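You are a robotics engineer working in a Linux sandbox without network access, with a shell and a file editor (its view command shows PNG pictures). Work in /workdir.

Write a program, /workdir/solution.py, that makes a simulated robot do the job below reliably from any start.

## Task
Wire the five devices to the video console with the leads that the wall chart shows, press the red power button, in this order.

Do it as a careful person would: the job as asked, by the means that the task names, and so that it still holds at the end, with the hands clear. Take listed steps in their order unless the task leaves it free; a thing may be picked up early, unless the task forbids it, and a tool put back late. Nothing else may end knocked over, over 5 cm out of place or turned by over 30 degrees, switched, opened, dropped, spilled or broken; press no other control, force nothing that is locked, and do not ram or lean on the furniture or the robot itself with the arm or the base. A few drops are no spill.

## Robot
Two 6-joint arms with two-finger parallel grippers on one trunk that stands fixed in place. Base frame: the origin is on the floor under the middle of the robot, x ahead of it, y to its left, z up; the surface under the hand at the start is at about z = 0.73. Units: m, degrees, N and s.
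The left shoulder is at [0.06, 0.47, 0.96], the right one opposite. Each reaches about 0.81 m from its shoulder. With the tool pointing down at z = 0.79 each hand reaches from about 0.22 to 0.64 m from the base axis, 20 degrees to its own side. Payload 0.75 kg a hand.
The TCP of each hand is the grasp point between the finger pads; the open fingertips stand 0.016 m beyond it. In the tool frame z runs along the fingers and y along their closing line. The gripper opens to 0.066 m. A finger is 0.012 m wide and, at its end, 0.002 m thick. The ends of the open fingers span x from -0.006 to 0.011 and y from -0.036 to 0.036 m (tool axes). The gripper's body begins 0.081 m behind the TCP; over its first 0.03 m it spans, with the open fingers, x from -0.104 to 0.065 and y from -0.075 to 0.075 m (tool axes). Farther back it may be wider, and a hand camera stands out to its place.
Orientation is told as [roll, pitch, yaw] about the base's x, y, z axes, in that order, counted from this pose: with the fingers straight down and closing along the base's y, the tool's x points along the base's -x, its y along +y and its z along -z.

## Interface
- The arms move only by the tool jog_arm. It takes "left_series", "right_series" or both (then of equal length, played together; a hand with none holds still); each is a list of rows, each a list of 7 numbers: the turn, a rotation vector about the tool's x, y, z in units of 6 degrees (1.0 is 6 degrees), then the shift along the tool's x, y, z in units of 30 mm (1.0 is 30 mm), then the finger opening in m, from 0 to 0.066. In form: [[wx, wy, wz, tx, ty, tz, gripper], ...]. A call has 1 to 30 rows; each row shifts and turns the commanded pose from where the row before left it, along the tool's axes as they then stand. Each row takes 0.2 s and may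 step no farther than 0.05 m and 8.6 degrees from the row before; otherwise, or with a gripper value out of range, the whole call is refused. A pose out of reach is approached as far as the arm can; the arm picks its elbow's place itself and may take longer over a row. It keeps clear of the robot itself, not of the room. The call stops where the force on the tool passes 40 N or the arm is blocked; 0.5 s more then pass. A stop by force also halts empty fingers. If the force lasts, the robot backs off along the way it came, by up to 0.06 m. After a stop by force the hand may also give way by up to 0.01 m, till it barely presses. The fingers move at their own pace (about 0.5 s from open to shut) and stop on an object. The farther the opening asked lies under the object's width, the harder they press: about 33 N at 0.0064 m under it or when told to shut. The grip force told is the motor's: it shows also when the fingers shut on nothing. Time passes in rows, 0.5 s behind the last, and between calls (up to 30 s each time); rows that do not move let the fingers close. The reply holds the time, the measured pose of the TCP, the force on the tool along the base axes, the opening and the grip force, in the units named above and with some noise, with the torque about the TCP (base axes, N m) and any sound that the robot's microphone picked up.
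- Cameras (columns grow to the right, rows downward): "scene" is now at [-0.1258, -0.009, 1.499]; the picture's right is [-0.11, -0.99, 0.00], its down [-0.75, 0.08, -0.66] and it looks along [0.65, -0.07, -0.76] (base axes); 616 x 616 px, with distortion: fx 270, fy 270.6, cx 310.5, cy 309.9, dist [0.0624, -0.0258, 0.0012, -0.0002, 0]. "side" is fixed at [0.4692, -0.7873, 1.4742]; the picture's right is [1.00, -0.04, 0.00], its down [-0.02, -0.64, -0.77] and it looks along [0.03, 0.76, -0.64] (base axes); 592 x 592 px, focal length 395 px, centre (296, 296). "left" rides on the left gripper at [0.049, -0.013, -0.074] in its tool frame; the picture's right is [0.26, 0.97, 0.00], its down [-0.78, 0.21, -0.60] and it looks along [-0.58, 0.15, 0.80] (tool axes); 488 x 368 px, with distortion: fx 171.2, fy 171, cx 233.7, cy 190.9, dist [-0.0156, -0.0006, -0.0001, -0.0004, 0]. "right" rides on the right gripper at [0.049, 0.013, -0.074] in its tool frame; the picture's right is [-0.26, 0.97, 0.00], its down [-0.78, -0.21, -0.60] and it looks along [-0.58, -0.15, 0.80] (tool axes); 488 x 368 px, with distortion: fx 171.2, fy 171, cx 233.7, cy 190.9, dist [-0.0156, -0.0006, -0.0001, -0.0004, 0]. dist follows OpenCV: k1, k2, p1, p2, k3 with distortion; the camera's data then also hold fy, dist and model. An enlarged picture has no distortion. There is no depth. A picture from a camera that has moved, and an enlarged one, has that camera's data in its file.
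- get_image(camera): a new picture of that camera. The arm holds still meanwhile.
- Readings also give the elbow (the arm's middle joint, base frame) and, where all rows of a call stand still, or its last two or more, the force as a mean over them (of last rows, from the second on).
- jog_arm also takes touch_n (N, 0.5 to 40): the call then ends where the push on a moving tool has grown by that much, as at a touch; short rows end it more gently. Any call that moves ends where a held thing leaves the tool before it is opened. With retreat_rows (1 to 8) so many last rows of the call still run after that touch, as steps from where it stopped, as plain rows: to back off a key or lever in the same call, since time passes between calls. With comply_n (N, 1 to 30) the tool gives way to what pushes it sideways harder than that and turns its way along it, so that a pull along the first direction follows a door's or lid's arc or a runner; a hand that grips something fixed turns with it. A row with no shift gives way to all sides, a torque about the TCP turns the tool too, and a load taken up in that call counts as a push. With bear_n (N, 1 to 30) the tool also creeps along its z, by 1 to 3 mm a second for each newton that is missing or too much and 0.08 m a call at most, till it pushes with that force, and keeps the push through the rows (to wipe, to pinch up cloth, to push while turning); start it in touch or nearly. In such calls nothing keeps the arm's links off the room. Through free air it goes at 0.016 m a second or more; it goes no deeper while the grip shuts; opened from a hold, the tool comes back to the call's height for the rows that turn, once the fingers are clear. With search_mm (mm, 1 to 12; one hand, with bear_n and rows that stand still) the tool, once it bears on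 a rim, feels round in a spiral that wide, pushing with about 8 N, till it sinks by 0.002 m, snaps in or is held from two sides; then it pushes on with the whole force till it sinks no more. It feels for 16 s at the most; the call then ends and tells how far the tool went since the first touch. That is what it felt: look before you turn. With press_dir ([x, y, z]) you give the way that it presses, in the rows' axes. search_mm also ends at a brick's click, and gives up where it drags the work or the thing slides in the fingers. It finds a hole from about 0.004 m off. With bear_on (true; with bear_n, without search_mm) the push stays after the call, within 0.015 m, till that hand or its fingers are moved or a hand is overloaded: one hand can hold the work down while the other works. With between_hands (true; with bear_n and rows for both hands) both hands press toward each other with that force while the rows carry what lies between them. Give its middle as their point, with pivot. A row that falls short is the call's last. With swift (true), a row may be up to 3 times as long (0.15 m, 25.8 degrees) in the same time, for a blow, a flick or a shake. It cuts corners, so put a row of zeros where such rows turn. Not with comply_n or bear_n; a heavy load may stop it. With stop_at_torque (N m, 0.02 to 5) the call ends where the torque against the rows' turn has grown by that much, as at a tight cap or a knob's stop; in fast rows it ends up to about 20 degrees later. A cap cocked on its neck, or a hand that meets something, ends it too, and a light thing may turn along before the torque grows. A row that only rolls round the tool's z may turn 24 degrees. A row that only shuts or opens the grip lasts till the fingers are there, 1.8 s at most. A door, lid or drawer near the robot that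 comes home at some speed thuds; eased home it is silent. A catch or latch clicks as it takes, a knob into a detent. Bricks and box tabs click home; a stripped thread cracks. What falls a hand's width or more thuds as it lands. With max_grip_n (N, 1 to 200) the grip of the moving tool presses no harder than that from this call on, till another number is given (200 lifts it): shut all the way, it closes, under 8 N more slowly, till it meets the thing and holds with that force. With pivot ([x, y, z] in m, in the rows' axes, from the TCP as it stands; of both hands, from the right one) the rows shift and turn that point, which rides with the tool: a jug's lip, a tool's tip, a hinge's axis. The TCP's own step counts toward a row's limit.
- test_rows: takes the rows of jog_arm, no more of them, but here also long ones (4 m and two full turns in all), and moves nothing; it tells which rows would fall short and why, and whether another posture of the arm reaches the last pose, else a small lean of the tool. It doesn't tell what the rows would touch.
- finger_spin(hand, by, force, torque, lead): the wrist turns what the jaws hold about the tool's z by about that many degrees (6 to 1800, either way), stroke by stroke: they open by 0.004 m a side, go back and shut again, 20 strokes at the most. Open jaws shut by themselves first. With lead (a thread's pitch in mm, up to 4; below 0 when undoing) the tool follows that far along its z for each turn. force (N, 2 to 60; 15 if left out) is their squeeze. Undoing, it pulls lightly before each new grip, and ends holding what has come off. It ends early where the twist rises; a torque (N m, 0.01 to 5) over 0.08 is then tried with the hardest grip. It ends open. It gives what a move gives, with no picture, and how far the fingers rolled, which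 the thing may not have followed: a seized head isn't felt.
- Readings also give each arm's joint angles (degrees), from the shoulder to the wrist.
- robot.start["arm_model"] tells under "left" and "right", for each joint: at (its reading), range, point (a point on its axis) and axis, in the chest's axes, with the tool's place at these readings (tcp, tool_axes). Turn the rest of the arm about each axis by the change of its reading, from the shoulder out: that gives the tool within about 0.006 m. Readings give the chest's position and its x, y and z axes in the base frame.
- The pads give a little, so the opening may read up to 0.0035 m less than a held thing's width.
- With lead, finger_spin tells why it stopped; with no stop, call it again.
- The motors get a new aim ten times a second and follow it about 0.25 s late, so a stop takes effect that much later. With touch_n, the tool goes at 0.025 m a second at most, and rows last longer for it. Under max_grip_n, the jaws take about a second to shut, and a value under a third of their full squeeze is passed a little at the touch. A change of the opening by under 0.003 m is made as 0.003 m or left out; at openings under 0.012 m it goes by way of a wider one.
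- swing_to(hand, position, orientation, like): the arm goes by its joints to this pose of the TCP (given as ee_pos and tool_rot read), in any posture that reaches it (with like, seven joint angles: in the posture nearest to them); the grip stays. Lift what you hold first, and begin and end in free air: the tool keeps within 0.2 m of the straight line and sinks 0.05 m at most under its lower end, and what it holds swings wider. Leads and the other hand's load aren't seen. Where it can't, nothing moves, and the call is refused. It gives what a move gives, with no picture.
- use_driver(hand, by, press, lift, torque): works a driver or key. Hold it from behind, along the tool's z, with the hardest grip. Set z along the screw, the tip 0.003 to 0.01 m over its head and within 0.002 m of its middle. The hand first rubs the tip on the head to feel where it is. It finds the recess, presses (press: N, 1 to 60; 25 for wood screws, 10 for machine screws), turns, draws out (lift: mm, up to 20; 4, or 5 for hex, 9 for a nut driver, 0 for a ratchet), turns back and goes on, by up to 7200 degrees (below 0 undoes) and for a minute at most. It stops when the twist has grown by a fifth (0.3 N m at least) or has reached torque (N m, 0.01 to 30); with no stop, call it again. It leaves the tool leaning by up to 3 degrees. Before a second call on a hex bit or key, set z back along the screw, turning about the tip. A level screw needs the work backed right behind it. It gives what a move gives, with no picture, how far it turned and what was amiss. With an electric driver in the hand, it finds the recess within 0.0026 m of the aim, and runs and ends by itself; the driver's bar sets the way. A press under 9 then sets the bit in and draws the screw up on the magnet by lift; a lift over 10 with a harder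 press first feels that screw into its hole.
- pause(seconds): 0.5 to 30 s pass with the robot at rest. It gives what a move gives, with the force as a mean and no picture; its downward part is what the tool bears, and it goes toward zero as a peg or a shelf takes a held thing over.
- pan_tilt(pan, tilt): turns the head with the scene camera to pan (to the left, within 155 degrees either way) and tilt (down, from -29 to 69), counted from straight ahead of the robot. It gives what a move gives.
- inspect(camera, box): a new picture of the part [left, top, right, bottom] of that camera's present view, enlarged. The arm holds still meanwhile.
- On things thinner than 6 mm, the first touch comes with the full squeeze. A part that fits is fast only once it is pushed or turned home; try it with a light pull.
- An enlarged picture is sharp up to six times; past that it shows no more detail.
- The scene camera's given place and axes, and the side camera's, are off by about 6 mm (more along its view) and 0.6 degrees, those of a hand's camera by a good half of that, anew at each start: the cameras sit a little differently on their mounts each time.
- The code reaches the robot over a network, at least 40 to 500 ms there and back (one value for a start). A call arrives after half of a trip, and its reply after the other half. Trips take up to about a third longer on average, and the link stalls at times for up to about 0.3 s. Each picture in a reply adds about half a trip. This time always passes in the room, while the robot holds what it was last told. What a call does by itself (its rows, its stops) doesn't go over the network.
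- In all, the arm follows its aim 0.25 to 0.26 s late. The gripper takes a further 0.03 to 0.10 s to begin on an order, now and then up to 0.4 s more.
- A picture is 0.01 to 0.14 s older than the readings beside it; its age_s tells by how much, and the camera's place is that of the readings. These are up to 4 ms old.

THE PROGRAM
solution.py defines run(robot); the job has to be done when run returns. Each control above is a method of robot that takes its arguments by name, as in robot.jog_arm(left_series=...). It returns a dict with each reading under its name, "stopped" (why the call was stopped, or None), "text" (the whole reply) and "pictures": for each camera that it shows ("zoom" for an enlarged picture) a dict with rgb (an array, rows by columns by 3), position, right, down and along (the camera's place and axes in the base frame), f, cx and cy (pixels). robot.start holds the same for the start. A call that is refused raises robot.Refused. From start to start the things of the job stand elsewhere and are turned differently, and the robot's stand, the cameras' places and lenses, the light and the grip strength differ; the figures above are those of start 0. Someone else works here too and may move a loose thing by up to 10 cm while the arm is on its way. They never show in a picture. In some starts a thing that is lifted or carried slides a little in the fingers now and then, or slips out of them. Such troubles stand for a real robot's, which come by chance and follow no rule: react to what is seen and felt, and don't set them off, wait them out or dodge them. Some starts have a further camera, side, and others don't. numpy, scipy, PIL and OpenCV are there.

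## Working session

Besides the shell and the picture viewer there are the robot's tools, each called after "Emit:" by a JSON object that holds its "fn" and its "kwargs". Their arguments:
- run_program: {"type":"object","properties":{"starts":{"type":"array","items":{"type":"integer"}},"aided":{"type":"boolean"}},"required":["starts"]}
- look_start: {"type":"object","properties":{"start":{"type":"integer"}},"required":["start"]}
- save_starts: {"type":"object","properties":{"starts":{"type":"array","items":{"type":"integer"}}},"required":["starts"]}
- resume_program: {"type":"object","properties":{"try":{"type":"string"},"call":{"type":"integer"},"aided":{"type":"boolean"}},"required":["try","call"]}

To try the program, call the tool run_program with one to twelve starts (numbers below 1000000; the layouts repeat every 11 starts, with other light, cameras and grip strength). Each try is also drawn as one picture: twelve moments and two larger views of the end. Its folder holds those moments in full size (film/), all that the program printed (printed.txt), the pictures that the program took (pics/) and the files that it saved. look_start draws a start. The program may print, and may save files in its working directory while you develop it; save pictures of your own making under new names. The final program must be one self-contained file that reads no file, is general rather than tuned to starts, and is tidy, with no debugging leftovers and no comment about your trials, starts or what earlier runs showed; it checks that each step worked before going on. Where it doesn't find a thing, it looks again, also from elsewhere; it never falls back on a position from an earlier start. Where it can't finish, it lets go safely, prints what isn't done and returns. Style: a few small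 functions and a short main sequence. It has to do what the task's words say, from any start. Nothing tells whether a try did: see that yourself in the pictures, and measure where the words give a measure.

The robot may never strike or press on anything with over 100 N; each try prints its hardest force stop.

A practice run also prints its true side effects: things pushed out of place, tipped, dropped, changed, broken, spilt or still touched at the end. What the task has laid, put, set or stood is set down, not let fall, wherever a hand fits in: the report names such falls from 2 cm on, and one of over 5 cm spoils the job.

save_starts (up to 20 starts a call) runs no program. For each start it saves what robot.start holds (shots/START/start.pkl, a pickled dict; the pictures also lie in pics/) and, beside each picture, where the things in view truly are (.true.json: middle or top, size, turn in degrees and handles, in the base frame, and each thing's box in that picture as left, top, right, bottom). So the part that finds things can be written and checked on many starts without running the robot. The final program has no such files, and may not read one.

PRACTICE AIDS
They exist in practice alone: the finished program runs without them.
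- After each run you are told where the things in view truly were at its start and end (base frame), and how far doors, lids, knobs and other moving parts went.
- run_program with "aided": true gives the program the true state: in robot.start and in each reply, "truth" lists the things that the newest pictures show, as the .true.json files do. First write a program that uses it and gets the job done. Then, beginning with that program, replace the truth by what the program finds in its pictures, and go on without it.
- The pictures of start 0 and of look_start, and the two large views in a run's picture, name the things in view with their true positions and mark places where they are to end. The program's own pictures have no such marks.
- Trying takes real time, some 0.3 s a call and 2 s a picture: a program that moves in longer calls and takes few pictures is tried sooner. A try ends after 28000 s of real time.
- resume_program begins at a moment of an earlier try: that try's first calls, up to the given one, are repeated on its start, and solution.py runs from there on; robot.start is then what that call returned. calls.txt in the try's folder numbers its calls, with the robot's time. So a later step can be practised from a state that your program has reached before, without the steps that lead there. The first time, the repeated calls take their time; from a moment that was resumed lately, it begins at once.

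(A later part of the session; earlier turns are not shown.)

```bash
cd /workdir && cat src/d_plan.py src/c_things.py
```

```text
# ---------------------------------------------------------------- the order of the work

ACROSS = 0.07
Ends = namedtuple("Ends", "y home hands over bend laid")


def splay(y, other):
    """The heading to which its cord turns a lying plug."""
    return np.clip(200 * (y - other), -45, 45)


def hand_to_lay(y):
    return np.sign(y) * (abs(y) > ACROSS)


def hand_to_take(y, angle):
    return np.sign(y - 0.002 * angle) * (abs(y - 0.002 * angle) > 0.035)


def gaps_between(y, bend, lead):
    """For each row of ten ends and five bends, how far its given lead is from each of the five."""
    low = np.minimum(np.minimum(y[:, ::2], y[:, 1::2]), bend - 0.03)
    high, rows = np.maximum(np.maximum(y[:, ::2], y[:, 1::2]), bend + 0.03), np.arange(len(y))
    return np.maximum(low - high[rows, lead, None], low[rows, lead, None] - high)


class Planner:
    """Orders the moves so that no lead is buried under another one and then wound round it.

    Only places along the row count. Ends 2i and 2i + 1 are the right and the left plug of lead i, and
    over[i, j] tells that lead i lies on lead j. A hand is 1 where only the left arm reaches, -1 where only
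    the right one does, else 0. A plan has a step to plug in each end and some steps to lay an end aside,
    each with its end, its place and its time.
    """
    PLANS, ASIDE = 400, 10

    def __init__(self, goals, hands, middle):
        self.goals, self.middle, self.rng = goals, middle, np.random.default_rng(0)
        self.hands, self.plans = np.r_[hands, np.zeros(self.ASIDE)], self.random_plans()
        apart = goals[::2, None] > goals[1::2]
        self.strain = (1 + (apart | apart.T)).repeat(2, 1)

    def random_plans(self):
        plans = self.rng.uniform((0, -0.34, 0), (10, 0.33, 1), (self.PLANS, 10 + self.ASIDE, 3))
        plans[:, :10, 0], plans[:, :10, 1] = np.arange(10), self.goals
        return plans

    def costs(self, plans, ends):
        """Plays all plans through. Moves cost, and more so if they cross, cover, drag or twist a lead."""
        y, home, hands, over, bend = (np.repeat(a[None], len(plans), 0) for a in ends[:5])
        rows, cost = np.arange(len(plans)), np.zeros(len(plans))
        for step in plans[..., 2].argsort(1).T:
            end, aside = plans[rows, step, 0].astype(int), step >= 10
            lead, start, live = end // 2, y[rows, end], ~home[rows, end]
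            stop, others = np.where(live, plans[rows, step, 1], start), np.arange(10) // 2 != lead[:, None]
            hand, partner = self.hands[step] + aside * hand_to_lay(stop - self.middle), y[rows, end ^ 1]
            cords = y + 0.07 * home * (y[:, np.arange(10) ^ 1] - y)
            at_start, at_stop = (np.clip(2 - abs(cords - at[:, None]) / 0.018, 0, 1) * others for at in (start, stop))
            passed = (abs(y - (start + stop)[:, None] / 2) < abs(stop - start)[:, None] / 2) & others | (at_stop > 0.9)
            under, width = over[rows, :, lead], (stop - partner) * (end % 2 * 2 - 1)
            hooks = under.repeat(2, 1) * (2 * at_start + self.strain[lead] * (0.2 + 0.6 * ~home + 3 * passed))
            cost += live * (abs(stop - start) + aside * (1.2 + ends.laid[end] + 2 * at_stop.sum(1))
                            + (home * at_start + hooks).sum(1) + 25 * np.maximum(abs(width) - 0.25, 0)
                            + np.clip(100 * (0.045 - width), 0, 12) + 10 * (hand * hands[rows, end] < 0))
            before, slack = gaps_between(y, bend, lead), 0.13 - 0.05 * (home[rows, end ^ 1] + 1.0 * ~aside) + ~live
            y[rows, end], home[rows, end] = stop, ~(live & aside)
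            hands[rows, end] = hand_to_take(stop - self.middle, splay(stop, partner))
            bend[rows, lead] = np.clip(bend[rows, lead], (stop + partner) / 2 - slack, (stop + partner) / 2 + slack)
            gaps = gaps_between(y, bend, lead)
            together, covers = (gaps < np.maximum(before, 0.01) + 1e-6) & others[:, ::2], ~under & (gaps < before.clip(max=0.02) - 0.01)
            over[rows, lead] = together & (over[rows, lead] | covers | live[:, None] & (passed[:, ::2] | passed[:, 1::2]))
            over[rows, :, lead] = together & under
        return cost

    def anneal(self, ends):
        """Improves the plans. The best one so far is kept unless another is clearly better."""
        self.plans[1:self.ASIDE + 1] = self.plans[0]
        self.plans[np.arange(self.ASIDE) + 1, np.arange(self.ASIDE) + 10, 2] = 1
        costs = self.costs(self.plans, ends)
        best, least = self.plans[costs.argmin()].copy(), costs.min() - 0.2
        for k, heat in enumerate(np.geomspace(0.8, 0.05, 40 * (~ends.home).sum() ** 2)):
            luck = self.rng.random(self.plans.shape)
            trials = np.where((luck < 0.03) | (luck[..., :1] > 0.97), self.random_plans(), self.plans)
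            nudge = self.rng.normal(0, 0.012, (self.PLANS, self.ASIDE)) * (luck[:, 10:, 1] > 0.85)
            trials[:, 10:, 1] = np.clip(trials[:, 10:, 1] + nudge, -0.34, 0.33)
            if k % 100 == 99:
                order, fifth = costs.argsort(), self.PLANS // 5
                trials[order[-fifth:]], costs[order[-fifth:]] = self.plans[order[:fifth]], np.inf
            tried = self.costs(trials, ends)
            taken = tried < costs + heat * self.rng.exponential(size=self.PLANS)
            self.plans[taken], costs[taken] = trials[taken], tried[taken]
            if costs.min() < least:
                best, least = self.plans[costs.argmin()].copy(), costs.min()
        self.plans[0] = best
        trace('cost', least)

    def moves(self, ends):
        """The steps of the best plan: an end, and its place or None for its socket."""
        self.anneal(ends)
        best, home = self.plans[0], ends.home.copy()
        for step in best[:, 2].argsort():
            end = int(best[step, 0])
            if not home[end]:
                home[end] = step < 10
                yield end, None if step < 10 else best[step, 1]


# ---------------------------------------------------------------- leads, chart and fingers

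def likeness(rgb, colour):
    """0 on the desk, 1 on a lead of this colour."""
    red, green, blue = np.moveaxis(np.log(cv2.GaussianBlur(rgb, (0, 0), 0.6) + 12), -1, 0)
    a, b = red - green, green - blue
    tests = {"red": [(a - 0.25) / 0.6],
             "yellow": [(b - 0.4) / 0.6, (a + 0.2) / 0.3],
             "green": [(0.1 - a) / 0.65, b / 0.4],
             "blue": [(0.05 - b) / 0.5, (0.1 - a) / 0.4],
             "white": [1.3 - np.hypot(a, b - 0.04) / 0.22, (np.minimum(red, blue) - 4.62) / 0.4]}
    return np.clip(np.min(tests[colour], 0), 0, 1)


class DeskMap:
    """A level plane from above, a millimetre to the pixel."""

    def __init__(self, views, T, low, high, height):
        x, y = (np.arange(a, b, 0.001) for a, b in zip(low, high))
        self.low, self.rgb = np.array(low), np.zeros((len(x), len(y), 3), np.float32)
        for view in views:
            uv = view.pixels(T, grid(x, y, [height]).reshape(len(x), len(y), 3))
            self.rgb = np.where(view.shows(uv)[..., None], sample(view.rgb, uv), self.rgb)
        self.layers = {colour: likeness(self.rgb, colour) for colour in COLOURS}

    def at(self, layer, points):
        return sample(layer, (points[..., 1::-1] - self.low[::-1]) * 1000)

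    def clutter(self, T, points, but=None):
        """How much of these points of the frame T is taken up by leads."""
        layers = [layer for colour, layer in self.layers.items() if colour != but]
        spots = apply(T, np.c_[points, np.zeros(len(points))])
        return np.clip(2.5 * np.max([self.at(layer, spots) for layer in layers], 0) - 0.75, 0, 1).mean()

    def layering(self, colours):
        """Whether lead i lies on lead j at their foremost crossing, where two pieces of j end on either side of i."""
        masks, disc = [self.layers[c] > 0.45 for c in colours], cv2.getStructuringElement(cv2.MORPH_ELLIPSE, (15, 15))
        gaps = []
        for mask in masks:
            _, labels, stats, _ = cv2.connectedComponentsWithStats(mask.astype(np.uint8))
            labels = np.where(mask & (stats[labels, cv2.CC_STAT_AREA] > 25), labels, 0).astype(np.float32)
            gaps.append(cv2.dilate(labels, disc) > cv2.erode(np.where(labels > 0, labels, np.float32(1e6)), disc))
        foremost = np.array([[np.r_[0, np.nonzero(mask & gap)[0][:-3]].max() for gap in gaps] for mask in masks])
        return foremost > foremost.T

    def plugs(self, colour, kind, least):
        """The poses of the plugs of this colour, the clearest first."""
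        layer, half = self.layers[colour], kind.width / 2
        blobs = cv2.GaussianBlur(layer, (0, 0), 4) - 0.6 * cv2.GaussianBlur(layer, (0, 0), 20)
        peaks = np.argwhere((blobs == cv2.dilate(blobs, np.ones((13, 13)))) & (blobs > 0.42))
        along = np.linspace(-0.012, 0.012, 7)
        patches = [grid(along, [half - 0.0012, half - 0.002]), grid(along, [0.0012 - half, 0.002 - half]),
                   grid(np.linspace(-0.017, -0.032, 14), [0]), grid(along, [-half - 0.003, half + 0.003]),
                   grid(along / 3, [-0.0065, 0.0065]) - (0.023, 0), grid(along / 3, [-0.003, 0.003]) + (0.023, 0)]

        def scores(places):
            spin, middle = np.exp(1j * np.radians(places[:, 2:])), places[:, :1] + 1j * places[:, 1:2]
            spots = [middle + spin * (points @ [1, 1j]) for points in patches]
            left, right, cord, beside, behind, ahead = (self.at(layer, np.dstack([s.real, s.imag])).mean(1) for s in spots)
            return 0.7 * np.minimum(left, right) + 0.3 * cord - 0.6 * beside - 0.3 * behind - 0.2 * ahead

        found, near = [], np.linspace(-1, 1, 9)
        for peak in peaks[np.argsort(-blobs[tuple(peaks.T)])][:40]:
            best = np.r_[self.low + peak / 1000, 0]
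            for metres, angles in ((0.008, np.arange(-180, 180, 8)), (0.002, near * 6)):
                places = best + grid(near * metres, near * metres, angles)
                best = places[scores(places).argmax()]
            found.append((scores(best[None])[0], *best))
        plugs = []
        for score, x, y, angle in sorted(found, reverse=True):
            plug = shift(x, y, kind.height / 2) @ turn("z", angle) @ shift(BODY / 2)
            if score > least and x < -0.012 and all(np.hypot(*(middle_of(p) - (x, y))) > 0.014 for p in plugs):
                plugs.append(plug)
        return plugs

    def cord(self, colour, start):
        """Poses on the cord of this colour and along it, in their order from the given place."""
        points = np.r_[[start], self.low + np.argwhere(self.layers[colour][::3, ::3] > 0.5) * 0.003]
        hops, spots = cdist(points, points) * 1000, []
        way = dijkstra(hops ** 3 * (hops < 70), indices=0)
        for k in np.argsort(way)[:np.isfinite(way).sum()]:
            near = points[hops[k] < 10]
            if 5 < len(near) < 18:
                dx, dy = np.linalg.svd(near - near.mean(0))[2][0]
                spots.append(shift(*near.mean(0)) @ turn("z", (np.degrees(np.arctan2(dy, dx)) + 90) % 180 - 90))
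        return spots


def middle_of(plug):
    return apply(plug, (-BODY / 2, 0, 0))[:2]


def turned_part(profile):
    angles = np.arange(48) * np.pi / 24
    return np.array([(x, r * np.cos(a), r * np.sin(a)) for x, r in profile for a in angles])


def plug_parts(kind):
    """Points on the body and on the sleeve of a plug, each of them convex."""
    r, arc = kind.rounding, np.radians(np.arange(0, 91, 15))
    if kind.flat:
        a, b = grid(arc, arc).T
        corner = r * np.c_[np.sin(a), np.cos(a) * np.cos(b), np.cos(a) * np.sin(b)] - r
        corner += np.array([BODY, kind.width, kind.height]) / 2
        body = np.vstack([corner * signs for signs in grid(*[(-1, 1)] * 3)]) - (BODY / 2, 0, 0)
    else:
        body = turned_part([(x + way * r * (np.sin(a) - 1), kind.width / 2 + r * (np.cos(a) - 1))
                            for x, way in ((-BODY, -1), (0, 1)) for a in arc])
    return body, turned_part([(-BODY, 0.004), (-BODY - SLEEVE, 0.00275)])


def plug_edges(view, T, parts):
    """The outline of a plug's body and sleeve, as seen in this view."""
    pixels = [view.pixels(T, part).astype(np.float32) for part in parts]
    hulls = [cv2.convexHull(uv, returnPoints=False)[:, 0] for uv in pixels]
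    cable = cv2.convexHull(view.pixels(T, turned_part([(-BODY - SLEEVE, 0.002), (-0.05, 0.003)])).astype(np.float32))
    covers, edges = [uv[hull] for uv, hull in zip(pixels, hulls)] + [cable], []
    for k in (0, 1):
        ring = np.r_[hulls[k], hulls[k][0]]
        run = np.r_[0, np.cumsum(np.linalg.norm(np.diff(pixels[k][ring], axis=0), axis=1))]
        stops = np.arange(0, run[-1], max(3, run[-1] / 150))
        points = np.array([np.interp(stops, run, column) for column in parts[k][ring].T]).T
        along = unit(np.diff(parts[k][ring], axis=0))[np.searchsorted(run, stops, "right") - 1]
        free = [all(cv2.pointPolygonTest(c, tuple(uv), True) < -2 for c in covers[:k] + covers[k + 1:])
                for uv in view.pixels(T, points).tolist()]
        edges.append(np.c_[points, along, unit(parts[k].mean(0) - points), 0 * stops][free])
    return np.vstack(edges)


def fit_plug(view, colour, kind, prior, covariance):
    """Seeks a plug's outline within three standard deviations of the prior, then fits it."""
    parts, plane = plug_parts(kind), likeness(view.rgb, colour)
    if colour == "white":
        plane = cv2.GaussianBlur(np.log(view.rgb + 12), (0, 0), 0.6) @ np.float32([-2.6, 0, 4])
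    T, rng = prior, np.random.default_rng(0)
    for scale, blur in ((1.2, 5), (0.4, 3), (0.15, 2)):
        edges, soft = plug_edges(view, T, parts), cv2.GaussianBlur(plane, (0, 0), blur)
        guesses = rng.multivariate_normal(np.zeros(6), covariance * scale ** 2, 500)
        T = max([T] + [T @ twist(d) for d in guesses], key=lambda T: contrast(view, T, edges, soft, blur))
    return fit_edges(view, plane, lambda T: plug_edges(view, T, parts), prior, covariance, (8, 6, 4, 3, 3), T)


def read_chart(view, T):
    """Follows the coloured lines from the device boxes down to the console bar. Gives each colour's two sockets."""
    z, y = np.arange(0.5, 0.06, -0.001), np.arange(0.35, -0.4, -0.001)
    wall = sample(view.rgb, view.pixels(T, grid([0.35], y, z).reshape(len(y), len(z), 3))).transpose(1, 0, 2).copy()
    dark = (wall.max(2) < 0.6 * np.median(wall.max(2))).astype(np.uint8)
    left, bar, width, _ = cv2.boundingRect(cv2.morphologyEx(dark[:350], cv2.MORPH_OPEN, np.ones((3, 301))))
    ends = {}
    for colour in COLOURS[:4]:
        lines = likeness(wall, colour)[max(bar - width // 3, 0):bar, left:left + width] > 0.4
        rows = np.nonzero(lines.sum(1) > 1)[0]
        if len(rows) > 20:
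            ends[colour] = [int(5 * np.median(np.nonzero(lines[part])[1]) / width) for part in (rows[:8], rows[-8:])]
    spare = [set(range(5)) - set(taken) for taken in zip(*ends.values())]
    if len(ends) < 4 or any(len(s) != 1 for s in spare):
        raise Trouble("the wall chart could not be read")
    ends["white"] = [s.pop() for s in spare]
    wiring = {colour: sorted([DEVICES[a], PORTS[b]], key=lambda s: s.y) for colour, (a, b) in ends.items()}
    if any(right.kind != left.kind for right, left in wiring.values()):
        raise Trouble("the wall chart does not agree with the sockets")
    return wiring


FINGER = [np.array([(0.006, 0, 0.016), (-0.001, 0, 0.016), (0.006, 0.002, 0.016), (-0.028, 0.0078, -0.058),
                    (0.019, 0.006, -0.045), (0.019, 0.028, -0.045), (-0.028, 0.03, -0.058)]),
          np.array([(0.0255, 0.009, -0.046), (0.0255, 0.029, -0.046), (0.021, 0.04, -0.07), (-0.028, 0.0078, -0.058),
                    (-0.028, 0.008, -0.085), (-0.028, 0.04, -0.085), (0.021, 0.009, -0.07)])]
FINGER_LINES = [((0.006, -0.0002, 0.016), (-0.0012, -0.0002, 0.016), (0, -1, 0)),
                ((-0.0012, -0.0002, 0.016), (-0.0146, 0.0037, -0.02), (0, -1, 0)),
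                ((0.0075, 0.0035, 0.0177), (0.0145, 0.0166, -0.015), (1, 0, 1))]


def fit_fingers(view, prior, opening):
    """Finds the tool in a hand camera's frame by the outline of its open fingers."""
    edges = []
    for side in ((1, -1, 1), (1, 1, 1)):
        for start, end, rising in FINGER_LINES:
            start, end = (np.array([start, end]) + (0, opening / 2, 0)) * side
            edges.append(edge_line(0.87 * start + 0.13 * end, 0.1 * start + 0.9 * end, np.multiply(rising, side), 0, 0.001))
    edges, planes = np.vstack(edges), view.tones()
    light, steps = cv2.GaussianBlur(planes[..., 0], (0, 0), 1) / 3, np.arange(-0.012, 0.0121, 0.001)
    start = max((shift(*d) @ prior for d in grid(steps, steps, [-0.004, 0, 0.004])),
                key=lambda T: contrast(view, T, edges, light, 2.5))
    eye = adjoint(inv(prior))
    return fit_edges(view, planes, lambda _: edges, prior, eye @ spread(0.004, 0.4) @ eye.T, (6, 5, 4, 3, 3), start)
```

```bash
cd /workdir && sed -n 1,280p src/e_job.py
```

```text
# ---------------------------------------------------------------- the desk as the head camera sees it

class Desk:
    """Finds the row, reads the chart and maps the leads.

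    It keeps track of the filled sockets, of how much each socket's plug has been laid about, and of the
    grips that have gone wrong since the last good step.
    """

    def __init__(self, robot):
        self.robot, self.gains, self.filled, self.laid, self.misses = robot, 1.0, {}, Counter(), []
        for tilt in (45, 52, 38):
            robot.pan_tilt(pan=0, tilt=tilt)
            self.camera = View(robot.get_image(camera="scene")["pictures"]["scene"])
            self.seen = inv(self.camera.pose) @ shift(0.53, 0, 0.73)
            view, rough = self.enlarged((-0.1, 0.2), (-0.5, 0.45), (0, 0.05)), spread((0.04, 0.06, 0.012), (0.7, 0.7, 2))
            fit = fit_row(view, self.seen, rough, DEVICES + PORTS, search_row(view, self.seen, rough))
            if fit.share > 0.85:
                break
        else:
            raise Trouble("the console was not found")
        self.seen, self.gains = fit.pose, white_balance(view, fit.pose)
        row = view.pose @ fit.pose
        self.row = shift(*row[:3, 3]) @ turn("z", heading(row))
        self.wiring = read_chart(self.enlarged((0.35,), (-0.35, 0.3), (0.1, 0.48)), self.seen)

    def enlarged(self, *spans):
        uv = self.camera.pixels(self.seen, grid(*spans))
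        middle, half = (uv.min(0) + uv.max(0)) / 2, max(np.ptp(uv, axis=0).max() / 2, 30)
        box = np.clip(np.r_[middle - half, middle + half], 0, self.camera.size[0]).astype(int).tolist()
        return View(self.robot.inspect(camera="scene", box=box)["pictures"]["zoom"], self.gains)

    def survey(self):
        """Maps the lying leads, and sees which sockets hold their plugs."""
        self.views = [self.enlarged((-0.28, 0.02), span, (0,)) for span in ((-0.05, 0.4), (-0.48, -0.03))]
        seated = DeskMap(self.views, self.seen, (-0.04, -0.46), (0, 0.39), SOCKET_Z + 0.005)
        body = grid(np.linspace(-0.026, -0.014, 10), (-0.003, 0.003))
        shares = {(socket, colour): seated.at(seated.layers[colour], body + (0, socket.y)).mean()
                  for colour, sockets in self.wiring.items() for socket in sockets}
        trace('seated', [(c[0], round(float(v), 2), s in self.filled) for (s, c), v in shares.items()])
        self.filled = {socket: colour for (socket, colour), share in shares.items()
                       if share > (0.3 if socket in self.filled else 0.8)}
        return DeskMap(self.views, self.seen, (-0.33, -0.46), (0, 0.39), 0.0055)

    def depth(self, socket):
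        """Where the colour of a plug's body ends, counted from the front of the case."""
        view, top = self.views[socket.y < -0.04], grid(np.linspace(-0.012, 0.006, 37), (-0.002, 0, 0.002), [socket.kind.height / 2])
        uv = view.pixels(self.seen @ seat_of(socket), top.reshape(-1, 3, 3))
        profile = sample(likeness(view.rgb, self.filled[socket]), uv).mean(1)
        return 0.018 * np.clip(profile / max(profile[:8].mean(), 0.5), 0, 1).mean() - 0.012

    def doubtful_sockets(self):
        """Those whose plug seems to stand out, as such or against its lead's other plug."""
        trace('depths', ' '.join(f'{c[0]}{self.depth(s) * 1000:.1f}' for c in COLOURS for s in self.wiring[c]))
        return [socket for pair in self.wiring.values() for socket, other in (pair, pair[::-1])
                if self.depth(socket) < max(self.depth(other) - 0.0006, -0.0012)]

    def open_sockets(self):
        return [s for s in DEVICES + PORTS if s not in self.filled]

    def console(self):
        """The console's top from above."""
        view = self.enlarged((0, CASE_DEPTH), CASES[2], (CASE_TOP,))
        return DeskMap([view], self.seen, (0.02, -0.11), (0.1, 0.11), BUTTON_TOP - 0.003)


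# ---------------------------------------------------------------- handling a plug

FINGERTIP = np.array([0.011, 0, 0.0186])


def seat_of(socket):
    return shift(0, socket.y, SOCKET_Z)


def wobble(along, across):
    """The covariance of a plug's pose while its nose is in a socket."""
    return adjoint(shift(0.006)) @ spread((along, across, across), (0.5, 2, 6)) @ adjoint(shift(0.006)).T


def grip_on(kind, tilt=TILT, back=0.016):
    """The tool in a lying plug's frame: the pads this far behind the body's front, the fingertips on the desk."""
    tip = apply(leaning(tilt), FINGERTIP)[2]
    return shift(-back - 0.004 * tilt / TILT, 0, -tip - kind.height / 2) @ leaning(tilt)


def width_at(kind, back):
    return kind.width if back < BODY else 0.008


def look_at_row(arm, desk, kind=None, held=None):
    """Corrects the arm's pose by a picture of the row, leaving out the fingers and the plugs."""
    view = arm.picture()
    arm.hide_fingers(view)
    plugs = [(socket.kind, inv(arm.tool) @ seat_of(socket)) for socket in desk.filled]
    for shape, place in plugs + [(kind, held)] * (kind is not None):
        for part in plug_parts(shape):
            view.hide(arm.mount @ place, part)
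    arm.locate(view, desk.open_sockets())


def look_at_plug(arm, colour, kind, plug, likely, possible):
    """Fits a plug, given in the tool's frame, with the likely covariance or else with the wider one."""
    view = arm.picture(apply(plug, grid((-0.05, 0.025), (-0.03, 0.03), (0,))))
    if arm.opening:
        arm.hide_fingers(view)
    best = fit_plug(view, colour, kind, arm.mount @ plug, likely)
    if best.share < 0.9:
        wide = fit_plug(view, colour, kind, arm.mount @ plug, possible)
        best = wide if wide.share > best.share + 0.15 else best
    return inv(arm.mount) @ best.pose, best.share


def find_plug(arm, desk, errand):
    """Looks at a plug from above. If it rests on a cord, it is nearer to the head camera than the map says."""
    kind = errand.socket.kind
    sight = np.r_[0.01 * unit(inv(desk.seen @ errand.plug)[:3, 3]), 0, 0, 0]
    raised = spread((0.004, 0.004, 0.002), (0.5 + 18 * kind.flat, 8, 6)) + np.outer(sight, sight)
    look_at_row(arm, desk)
    found, share = look_at_plug(arm, errand.colour, kind, inv(arm.tool) @ errand.plug,
                                spread((0.004, 0.004, 0.001), (0.5, 1, 5)), raised)
    if share > 0.45:
        return arm.tool @ found
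    if errand.missed:
        return errand.plug
    raise Trouble(f"the {errand.colour} plug is no longer where it lay")


def in_hand(arm, plug, grip):
    """A plug's pose in the tool's frame, once the fingers have centred and aligned it."""
    x, _, z = (inv(arm.tool) @ plug)[:3, 3]
    return pose(grip[:3, :3].T, (x, 0, z))


def pinch(arm, tool):
    arm.glide(*[shift(z=z) @ tool for z in (0.025, 0.017, 0.011)])
    arm.move(shift(z=-0.001) @ tool, pace=0.002)
    arm.grip(0)
    if arm.width < 0.0012:
        raise Trouble("the fingers shut on nothing")


def pick(desk, errand, arm, grip, back):
    """Takes a lying plug. Gives its pose in the tool's frame, and whether it is held squarely by its body."""
    kind, width = errand.socket.kind, width_at(errand.socket.kind, back)
    arm.opening = width + 0.011
    arm.move(shift(z=0.12) @ errand.plug @ grip, shift(z=0.04) @ errand.plug @ grip)
    plug = find_plug(arm, desk, errand)
    askew = plug[2, 2] < np.cos(np.radians(5))
    if not (askew and arm.reaches(plug @ grip) and has_room(desk, plug @ grip, width)):
        height = apply(plug, (-back, 0, 0))[2]
        height = height if height > kind.height / 2 + 0.002 else kind.height / 2
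        plug = shift(*plug[:2, 3], height) @ turn("z", heading(plug))
    tips = apply(plug @ grip, FINGERTIP + grid([0], (-arm.opening / 2, arm.opening / 2), [0]))
    pinch(arm, shift(z=max(-tips[:, 2].min(), 0)) @ plug @ grip)
    return in_hand(arm, plug, grip), BACKS[back] < 1 and 0 < width - arm.width < 0.0032


def carry(arm, held, goal):
    """Draws a plug out from under the sockets and takes it over the other leads to above the goal."""
    start = arm.tool @ held
    height = np.clip(0.02 + 0.6 * np.linalg.norm((goal - start)[:2, 3]), 0.05, 0.13)
    stops = [(start, -0.055, start[2, 3] + 0.005), (start, -0.06, 0.046), (start, -0.085, height),
             (goal, -0.085, height), (goal, -0.045, 0.046)]
    arm.move(*[shift(min(x - T[0, 3], 0), 0, z - T[2, 3]) @ T @ inv(held) for T, x, z in stops], pace=0.02)


def let_go(arm):
    """Draws the fingers out, and opens them wider as they rise, lest a twisted plug stick between them."""
    arm.grip(min(arm.width + 0.01, OPEN))
    arm.move(arm.tool @ shift(z=-0.016), pace=0.01)
    arm.opening = min(arm.opening + 0.025, OPEN)
    arm.move(shift(-0.008, 0, 0.03) @ arm.tool, pace=0.01)


def put_down(arm, held, place):
    trace('stopover', tw(place)[[0, 1, 5]])
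    carry(arm, held, place)
    arm.glide(shift(z=0.02) @ place @ inv(held), shift(z=0.01) @ place @ inv(held))
    arm.move(place @ inv(held), pace=0.003)
    let_go(arm)


def tug(desk, arm, tool, pull):
    """Pinches a cord and draws its plug into the open."""
    arm.opening = 0.019
    arm.move(shift(-0.02, 0, 0.12) @ tool, shift(z=0.04) @ tool)
    look_at_row(arm, desk)
    pinch(arm, tool)
    arm.move(shift(z=0.006) @ tool, shift(pull, 0, 0.006) @ tool, shift(pull) @ tool, pace=0.008)
    let_go(arm)


PUSHES = [(x, 0, 0) for x in (1, 5, 10, 15, 20, 24)] + [(24, 4, 0), (24, -4, 0), (24, 0, 4), (24, 0, -4), (28, 0, 0)]


def push_home(arm, seat, tip, pushes):
    """Pushes the tip of a held plug ever harder till it snaps in. Stops early if it only bears on the case."""
    depths = [max((inv(seat) @ arm.tool @ tip)[0, 3], 0.0005)]
    for push in pushes:
        stopped = arm.jog([arm.aim_for(seat @ shift(depths[-1] + 0.002) @ inv(tip), arm.tool, push)], 0.003)
        depths.append((inv(seat) @ arm.tool @ tip)[0, 3])
        trace('push', push[0], tw(inv(seat) @ arm.tool @ tip), arm.force)
        snapped = "snap" in arm.heard
        if snapped or stopped or push[0] >= 15 and depths[-1] < min(0.0025, depths[1] + 0.001):
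            break
    arm.move(shift(*(arm.tool @ tip)[:3, 3]) @ inv(tip), pace=0.008)
    return snapped or "snap" in arm.heard


def plug_in(arm, desk, colour, held, socket):
    kind = socket.kind

    def before(gap, aside=(0, 0)):
        return seat_of(socket) @ shift(-gap - kind.nose, *aside) @ inv(held)

    carry(arm, held, before(0.03) @ held)
    arm.move(before(0.03), pace=0.01)
    for aside in np.array([(0, 0), (0, 0), (0, 2), (0, -2), (2, 0), (-2, 0)]) / 1000:
        arm.glide(before(0.019, aside))
        look_at_row(arm, desk, kind, held)
        held, share = look_at_plug(arm, colour, kind, held, spread((0.002, 0.0007, 0.0012), (1, 3, 1.5)),
                                   spread((0.005, 0.0007, 0.003), (1, 8, 1.5)))
        pitched = [held @ shift(kind.nose) @ turn("y", angle) @ shift(-kind.nose) for angle in (0, 2, -2, 4, -4)]
        held = next((plug for plug in pitched if can_plug_in(arm, desk, socket, inv(plug))), None)
        if share < 0.45 or held is None:
            raise Trouble(f"the {colour} plug has shifted in the fingers")
        arm.glide(*[before(gap, aside) for gap in (0.011, 0.006, 0.002)])
        trace('near', tw(inv(seat_of(socket)) @ arm.tool @ held @ shift(kind.nose)))
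        if push_home(arm, seat_of(socket) @ shift(0, *aside), held @ shift(kind.nose), PUSHES):
            desk.filled[socket] = colour
            let_go(arm)
            return
        arm.move(before(0.03, aside), pace=0.006)
    raise Trouble(f"the {colour} plug did not go into the {socket.name} socket")


def make_sure(arm, desk, socket):
    """Looks closely at a plug in its socket, and pushes it home if it stands out."""
    kind, seat, grip = socket.kind, seat_of(socket), grip_on(socket.kind)
    arm.opening = kind.width + 0.009
    arm.move(shift(-0.08, 0, 0.1) @ seat @ grip)
    for pushes in (PUSHES[:5], PUSHES, ()):
        arm.move(shift(-0.015, 0, 0.04) @ seat @ grip, pace=0.015)
        look_at_row(arm, desk)
        found, share = look_at_plug(arm, desk.filled[socket], kind, inv(arm.tool) @ seat,
                                    wobble(0.002, 0.0015), wobble(0.007, 0.002))
        depth, y, z = (arm.tool @ found)[:3, 3] if share > 0.45 else seat[:3, 3]
        trace('depth', depth * 1e3, share)
        if share > 0.45 and depth > -0.0009:
            return
        if pushes:
            plug = shift(depth, y, z)
            arm.glide(*[shift(z=up) @ plug @ grip for up in (0.03, 0.02, 0.012, 0.006, 0.002, 0)])
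            arm.grip(0)
            push_home(arm, shift(0, y, z), in_hand(arm, plug, grip) @ shift(kind.nose), pushes)
            let_go(arm)
    raise Trouble(f"the plug in the {socket.name} socket is not fully home")


def withdraw(arm):
    """Sets down what the hand still holds, and parks it."""
    with suppress(Trouble):
        if arm.opening == 0 and arm.width > 0.0012 and arm.tool[2, 3] > 0.026:
            clear = shift(min(-0.085 - arm.tool[0, 3], 0)) @ arm.tool
            arm.move(clear, shift(z=0.024 - clear[2, 3]) @ clear, pace=0.008)
    with suppress(Trouble):
        if arm.opening == 0:
            let_go(arm)
    with suppress(Trouble):
        arm.move(shift(min(-0.1 - arm.tool[0, 3], 0), 0, max(0.15 - arm.tool[2, 3], 0)) @ arm.tool)
    arm.park()


@contextmanager
def attempt(arm):
    """A step that may go wrong. Either way the arm then lets go safely and parks."""
    try:
        yield
    except Trouble as trouble:
```

```bash
cd /workdir && sed -n 280,545p src/e_job.py; cat dev/replay.py dev/t17.py dev/build.py
```

```text
    except Trouble as trouble:
        print(f"A step went wrong: {trouble}.")
    finally:
        withdraw(arm)


# ---------------------------------------------------------------- choosing the next plug

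Errand = namedtuple("Errand", "colour socket plug other missed")
Way = namedtuple("Way", "arm grip back")
BACKS = {0.016: 0, 0.013: 0.3, 0.019: 0.3, 0.022: 0.6, 0.009: 2, 0.037: 3, 0.05: 3.5}
HAND = np.r_[grid((-0.104, 0.065), (-0.03, 0.03), (-0.081, -0.111)), grid((-0.035, 0.035), (-0.075, 0.075), (-0.081,))]


def has_room(desk, tool, width):
    """Whether the hand there is clear of the desk, the cases, what stands on them and the plugs in them."""
    blade = np.random.default_rng(0).dirichlet(np.full(len(FINGER[0]), 0.2), 400) @ FINGER[0]
    finger = np.vstack([blade, *FINGER]) + (0, width / 2 + 0.006, 0)
    x, y, z = apply(tool, np.r_[finger, finger * (1, -1, 1), HAND]).T
    hits = x > np.select([z < 0.058, z < 0.125], [-0.003, 0.02], 0.042)
    for socket in desk.filled:
        hits |= (x > -0.042) & (abs(y - socket.y) < np.where(x > -0.03, socket.kind.width / 2 + 0.002, 0.006)) & (z < 0.036)
    return not hits.any() and z[-len(HAND):].min() > 0.02


def can_plug_in(arm, desk, socket, grip):
    tool = seat_of(socket) @ grip
    return has_room(desk, shift(-0.006) @ tool, socket.kind.width - 0.01) and arm.reaches(tool, 3)


def errands(desk, lying):
    """Each socket with its plug, or None if that is hidden. A lead's right plug goes to its right socket."""
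    for colour in COLOURS:
        sockets = desk.wiring[colour]
        places = [seat_of(s) if s in desk.filled else None for s in sockets]
        free = [k for k in (0, 1) if places[k] is None]
        plugs = lying.plugs(colour, sockets[0].kind, 0.25)[:len(free)] if free else []
        if len(plugs) == 2:
            left = (plugs[0] + plugs[1])[:2, 1] + (0, 0.5)
            places = sorted(plugs, key=lambda plug: middle_of(plug) @ left)
        elif plugs:
            places[min(free, key=lambda k: abs(sockets[k].y - plugs[0][1, 3]))] = plugs[0]
        for socket, plug, other in zip(sockets, places, places[::-1]):
            yield Errand(colour, socket, plug, plug if other is None else other, [back for s, back in desk.misses if s == socket])


def in_the_way(lying, errand, back):
    """How much cord lies where the fingers come down, or on the plug between and before them."""
    half, along = width_at(errand.socket.kind, back) / 2, np.arange(-0.008, 0.0061, 0.001) - back
    near, far = (grid(along, np.r_[half + aside, -half - aside]) for aside in np.arange(1, 9).reshape(2, 4) / 1000)
    on_top = grid(np.arange(-0.01, 0.012, 0.001) - back, (-half / 2, 0, half / 2))
    return (lying.clutter(errand.plug, near, errand.colour) + lying.clutter(errand.plug, on_top, errand.colour)
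            + lying.clutter(errand.plug, far, errand.colour if back > BODY else None))


def nearest_first(arms, y):
    return sorted(arms, key=lambda arm: -arm.sign * (arm.row @ shift(0, y))[1, 3])


def grips(arms, desk, lying, errand):
    """The ways to take a loose plug, at the freest place on it that has any."""
    def cost(back):
        return 20 * in_the_way(lying, errand, back) + BACKS[back] + errand.missed.count(back)

    if errand.plug is not None and errand.socket not in desk.filled:
        kind = errand.socket.kind
        for back in sorted(BACKS, key=cost):
            ways = [Way(arm, grip, back) for grip in (grip_on(kind, tilt, back) for tilt in (TILT, 26, 17, 8, 0))
                    if has_room(desk, errand.plug @ grip, width_at(kind, back))
                    for arm in nearest_first(arms, errand.socket.y) if arm.reaches(errand.plug @ grip)]
            if ways:
                return ways
    return []


def tugs(arms, desk, lying, errand):
    """The ways to pinch a lead's cord where it lies free, the nearest to the plug first."""
    along = np.arange(-0.008, 0.009, 0.002)
    beside, on_top = grid(along, np.r_[-13:-7, 8:14] / 1000), grid(along, (-0.003, 0, 0.003))
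    if errand.plug is not None:
        spots = lying.cord(errand.colour, middle_of(errand.plug))
    else:
        spots = lying.cord(errand.colour, (-0.25, 0) if errand.other is None else middle_of(errand.other))[::-1]
    for spot in spots[:70:2]:
        pull = -0.055 if spots[0][0, 3] > -0.16 else 0.08
        spot = spot @ turn("z", -np.clip(heading(spot) / 2, -25, 25))
        if lying.clutter(spot, beside) + lying.clutter(spot, on_top, errand.colour) < 0.03:
            tools = [spot @ shift(z=-apply(leaning(tilt), FINGERTIP)[2]) @ leaning(tilt) for tilt in (TILT, 17, 0)]
            yield from islice(((arm, tool, pull) for tool in tools for arm in nearest_first(arms, spot[1, 3])
                               if has_room(desk, tool, 0.008) and arm.reaches(tool) and arm.reaches(shift(pull) @ tool)), 1)


def hand_of(arms):
    """1 for the left arm alone, -1 for the right one alone, else 0."""
    return sum({arm.sign for arm in arms})


def state_of(desk, lying, every, ways):
    """The ends as the planner needs them. A hidden plug is taken to be beside its lead's other end."""
    y = []
    for k, errand in enumerate(every):
        seen = next((place for place in (errand.plug, errand.other) if place is not None), seat_of(errand.socket))
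        y.append(middle_of(seen)[1] + (errand.plug is None) * (0.07 if k % 2 else -0.07))
    home, hands = [e.socket in desk.filled for e in every], [hand_of(way.arm for way in some) for some in ways]
    bends = [min(lying.cord(colour, (-0.09, at)) or [shift(y=at)], key=lambda spot: spot[0, 3])[1, 3]
             for colour, at in zip(COLOURS, y[::2])]
    return Ends(*map(np.array, (y, home, hands, lying.layering(COLOURS), bends, [desk.laid[e.socket] for e in every])))


def stopover(arms, lying, errand, way, y):
    """A free place near y where the plug can be laid, if possible one where it can be taken again."""
    kind, room = errand.socket.kind, grid(np.arange(-0.045, 0.015, 0.003), np.arange(-0.024, 0.025, 0.003))
    middle, other = inv(way.arm.row)[1, 3], errand.other[1, 3]
    y = middle + way.arm.sign * max(way.arm.sign * (y - middle), -ACROSS)
    hand = hand_to_take(y - middle, splay(y, other))
    taker = next(arm for arm in nearest_first(arms, errand.socket.y) if arm.sign != -hand)

    def cost(place):
        away = np.linalg.norm((place - errand.other)[:2, 3])
        return (30 * lying.clutter(place, room, errand.colour) + abs(heading(place) - splay(y, other)) / 100
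                + 20 * max(away - 0.25, 0) + 30 * max(0.05 - away, 0)
                + 40 * abs(middle_of(place)[1] - y) + 600 * (place[0, 3] + 0.09) ** 2)

    def handy(place):
        turned = [shift(*place[:3, 3]) @ turn("z", splay(place[1, 3], other) + more) for more in (-8, 8)]
        return taker.reaches(place @ grip_on(kind)) and all(
            any(taker.reaches(plug @ grip_on(kind, tilt)) for tilt in (TILT, 17)) for plug in turned)

    places = sorted((shift(x, y + aside, kind.height / 2) @ turn("z", angle) for x, aside, angle in
                     grid(np.arange(-0.15, -0.07, 0.015), np.linspace(-0.08, 0.08, 21), np.arange(-36, 37, 12))), key=cost)
    for fits in (handy, lambda place: True):
        for place in places[:500]:
            if way.arm.reaches(place @ way.grip) and fits(place):
                return place
    raise Trouble(f"there is no free place for the {errand.colour} plug")


# ---------------------------------------------------------------- the job

def find_bearings(arm, desk):
    for aside in (0, 0.05, -0.05):
        with attempt(arm):
            return arm.calibrate(desk.row, aside)
    raise Trouble(f"the {arm.side} hand could not find its bearings")


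def move_plug(arms, desk, lying, errand, ways, y):
    """Lays a plug aside at y, or else plugs it in. One that can't go straight into its socket is laid down anew."""
    nearer = nearest_first(arms, errand.socket.y if y is None else y)[0]
    straight = [way for way in ways if y is None and can_plug_in(way.arm, desk, errand.socket, way.grip)]
    way, here = (straight or [way for way in ways if way.arm is nearer] or ways)[0], middle_of(errand.plug)[1]
    if y is None:
        y = here if straight or way.arm is nearer else errand.socket.y
    trace('=====', errand.colour, errand.socket.name, way.arm.side, tw(errand.plug)[[0, 1, 5]], way.back, tw(way.grip @ DOWN)[4], round(float(in_the_way(lying, errand, way.back)), 2), bool(straight))
    desk.misses.append((errand.socket, way.back))
    with attempt(way.arm):
        held, square = pick(desk, errand, *way)
        if straight and square:
            plug_in(way.arm, desk, errand.colour, held, errand.socket)
        else:
            place = stopover(arms, lying, errand, way, y)
            put_down(way.arm, held, place)
            desk.laid[errand.socket] += 0.7 if abs(middle_of(place)[1] - here) > 0.02 else 3
        desk.misses.clear()


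def free_plug(arms, desk, lying, errand):
    """Draws a plug out by its cord, if there is a way to."""
    for arm, tool, pull in islice(tugs(arms, desk, lying, errand), 3 * len(errand.missed), None):
        trace('tug', errand.colour, errand.socket.name, arm.side, tw(tool @ DOWN), pull)
        desk.misses.append((errand.socket, None))
        desk.laid[errand.socket] += 0.7
        with attempt(arm):
            tug(desk, arm, tool, pull)
            desk.misses.clear()
        return True
    return False


def take_a_step(arms, desk, lying, planner):
    """Frees a plug that can't be taken, or else carries out the plan's first move."""
    every = list(errands(desk, lying))
    ways = [grips(arms, desk, lying, errand) for errand in every]
    for errand, some in zip(every, ways):
        stuck = errand.socket not in desk.filled and (not some or len(errand.missed) > 2)
        if stuck and desk.laid[errand.socket] < 8 and free_plug(arms, desk, lying, errand):
            return
    moves = list(planner.moves(state_of(desk, lying, every, ways)))
    trace('plan', ' '.join('RYGBW'[e // 2] + 'rl'[e % 2] + ('' if y is None else f'({y * 100:.0f})') for e, y in moves), '|', ' '.join(COLOURS[i][0] + '>' + COLOURS[j][0] for i, j in np.argwhere(lying.layering(COLOURS))))
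    for end, y in moves:
        if ways[end] and len(every[end].missed) < 6:
            return move_plug(arms, desk, lying, every[end], ways[end], y)
    raise Trouble("no loose plug could be taken")


def wire(arms, desk):
    sockets = [socket for colour in COLOURS for socket in desk.wiring[colour]]
    hands = [hand_of(arm for arm in arms if can_plug_in(arm, desk, s, grip_on(s.kind))) for s in sockets]
    planner, sure = Planner(np.array([s.y for s in sockets]), hands, inv(desk.row)[1, 3]), set()
    for _ in range(60):
        lying = desk.survey()
        if desk.open_sockets():
            sure.clear()
            take_a_step(arms, desk, lying, planner)
            continue
        doubtful = [s for s in desk.doubtful_sockets() if s not in sure]
        if not doubtful:
            return
        arm = nearest_first(arms, doubtful[0].y)[0]
        trace('sure?', doubtful[0].name)
        with attempt(arm):
            make_sure(arm, desk, doubtful[0])
            sure.add(doubtful[0])
    raise Trouble("too many tries went wrong")


def press_button(arm, desk, tool):
    arm.opening = OPEN
    arm.move(shift(-0.14, 0, 0.07) @ tool, shift(-0.09, 0, 0.04) @ tool)
    look_at_row(arm, desk)
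    arm.grip(0)
    arm.move(shift(z=0.03) @ tool, pace=0.015)
    arm.glide(*[shift(z=z) @ tool for z in (0.02, 0.012, 0.006)])
    for force in (0, 4, 8, 12, 16):
        arm.move(shift(z=-0.003) @ tool, pace=0.003, push=(0, 0, -force))
        trace('press', force, tw(inv(tool) @ arm.tool)[:3], arm.force, arm.heard)
        if "click" in arm.heard:
            break
    arm.move(shift(z=0.03) @ tool, shift(-0.14, 0, 0.07) @ tool, pace=0.015)


def switch_on(arms, desk):
    """Presses the red button with the shut fingertips, and sees the console's lamp light up."""
    before = desk.console()
    red = np.argwhere(before.layers["red"] > 0.5)
    if len(red) < 150:
        raise Trouble("the red button was not found")
    button = shift(*before.low + np.median(red, 0) / 1000, BUTTON_TOP)
    trace('button', tw(button), len(red))
    tools = [button @ turn("z", yaw) @ leaning(tilt) @ shift(*-FINGERTIP) for yaw in (0, 8, -8) for tilt in (52, 45)]
    for arm, tool in [(arm, tool) for tool in tools for arm in arms if arm.reaches(tool)][:3]:
        with attempt(arm):
            press_button(arm, desk, tool)
        trace('lamp', ((desk.console().rgb - before.rgb).mean(2) > 80).sum())
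        if ((desk.console().rgb - before.rgb).mean(2) > 80).sum() > 30:
            return
    raise Trouble("the console's lamp did not light")


def run(robot):
    arms, undone = [Arm(robot, side) for side in ("left", "right")], "the wiring and the power button"
    try:
        for arm in arms:
            arm.park()
        desk = Desk(robot)
        for arm in arms:
            find_bearings(arm, desk)
        wire(arms, desk)
        undone = "the power button"
        switch_on(arms, desk)
        print("The five devices are wired and the console is on.")
    except (Trouble, robot.Refused) as trouble:
        print(f"Not done: {undone}, because {trouble}.")
import sys,os; sys.path.insert(0,'/workdir/dev')
from mont import mont
def replay(folder,upto=10**6,src=None):
    argv=sys.argv; sys.argv=['x']; import importlib,build; importlib.reload(build); sys.argv=argv
    G={}; exec(compile(open(src).read() if src else build.core,'core','exec'),G); exec(open('/workdir/dev/show.py').read(),G)
    G['TAPE']=G['Tape'](None,'/workdir/runs/'+folder,upto,'/workdir/tmp/replay.txt')
    try: G['_run'](G['TAPE'])
    except (SystemExit,AssertionError) as e: print(e)
    return G
def overlay(G,fit,k=2,crop=None):
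    import cv2
    n,v,planes,E,f,who,prior=fit; im=G['show'](v,f.pose,E,planes,k)
    if crop: h,w=im.shape[:2]; im=im[int(h*crop[1]):int(h*crop[3]),int(w*crop[0]):int(w*crop[2])].copy()
    cv2.putText(im,f'{n} {who} {f.share:.2f}',(5,20),0,.7,(0,255,255),2); return im
# states of a run: from t17 import *; G,arms,desk=load(run); lying=at(G,desk,n)
import sys,glob,importlib; sys.path.insert(0,'/workdir/dev')
def load(folder):
    argv=sys.argv; sys.argv=['x']; import build; importlib.reload(build); sys.argv=argv
    G={}; exec(compile(build.core,'core','exec'),G)
    G['TAPE']=G['Tape'](None,'/workdir/runs/'+folder,10**6,'/workdir/tmp/replay.txt'); got=[]
    def wire(a,d): got.extend([a,d]); raise SystemExit
    G['wire']=wire
    try: G['_run'](G['TAPE'])
    except SystemExit: pass
    G['maps']=sorted(int(f.split('map')[-1][:-4]) for f in glob.glob(f'/workdir/runs/{folder}/map*.jpg'))
    return G,*got
def at(G,desk,n):
    T=G['TAPE']; T.calls=list(T.old['calls'][:n-2]); desk.filled={s:c for c,ss in desk.wiring.items() for s in ss}; return desk.survey()
def fmt(M): return ' '.join('RYGBW'[e//2]+'rl'[e%2]+('' if p is None else f'({p*100:.0f})') for e,p in M)
import sys,glob,os
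# build.py [final] [resume-folder call]
core=''.join(open(f).read() for f in sorted(glob.glob('/workdir/src/*.py')))
a=sys.argv[1:]
if a[:1]==['final']: core=''.join(l for l in core.splitlines(True) if not l.lstrip().startswith('trace('))
else:
    core+='\n'+(open('/workdir/dev/exp.py').read() if os.path.exists('/workdir/dev/exp.py') else '')+open('/workdir/dev/dbg.py').read()
    core+=f"RESUME = {('/workdir/runs/'+a[0],int(a[1])) if a else ()!r}\n"
if __name__=='__main__': open('/workdir/solution.py','w').write(core); compile(core,'solution.py','exec')
```

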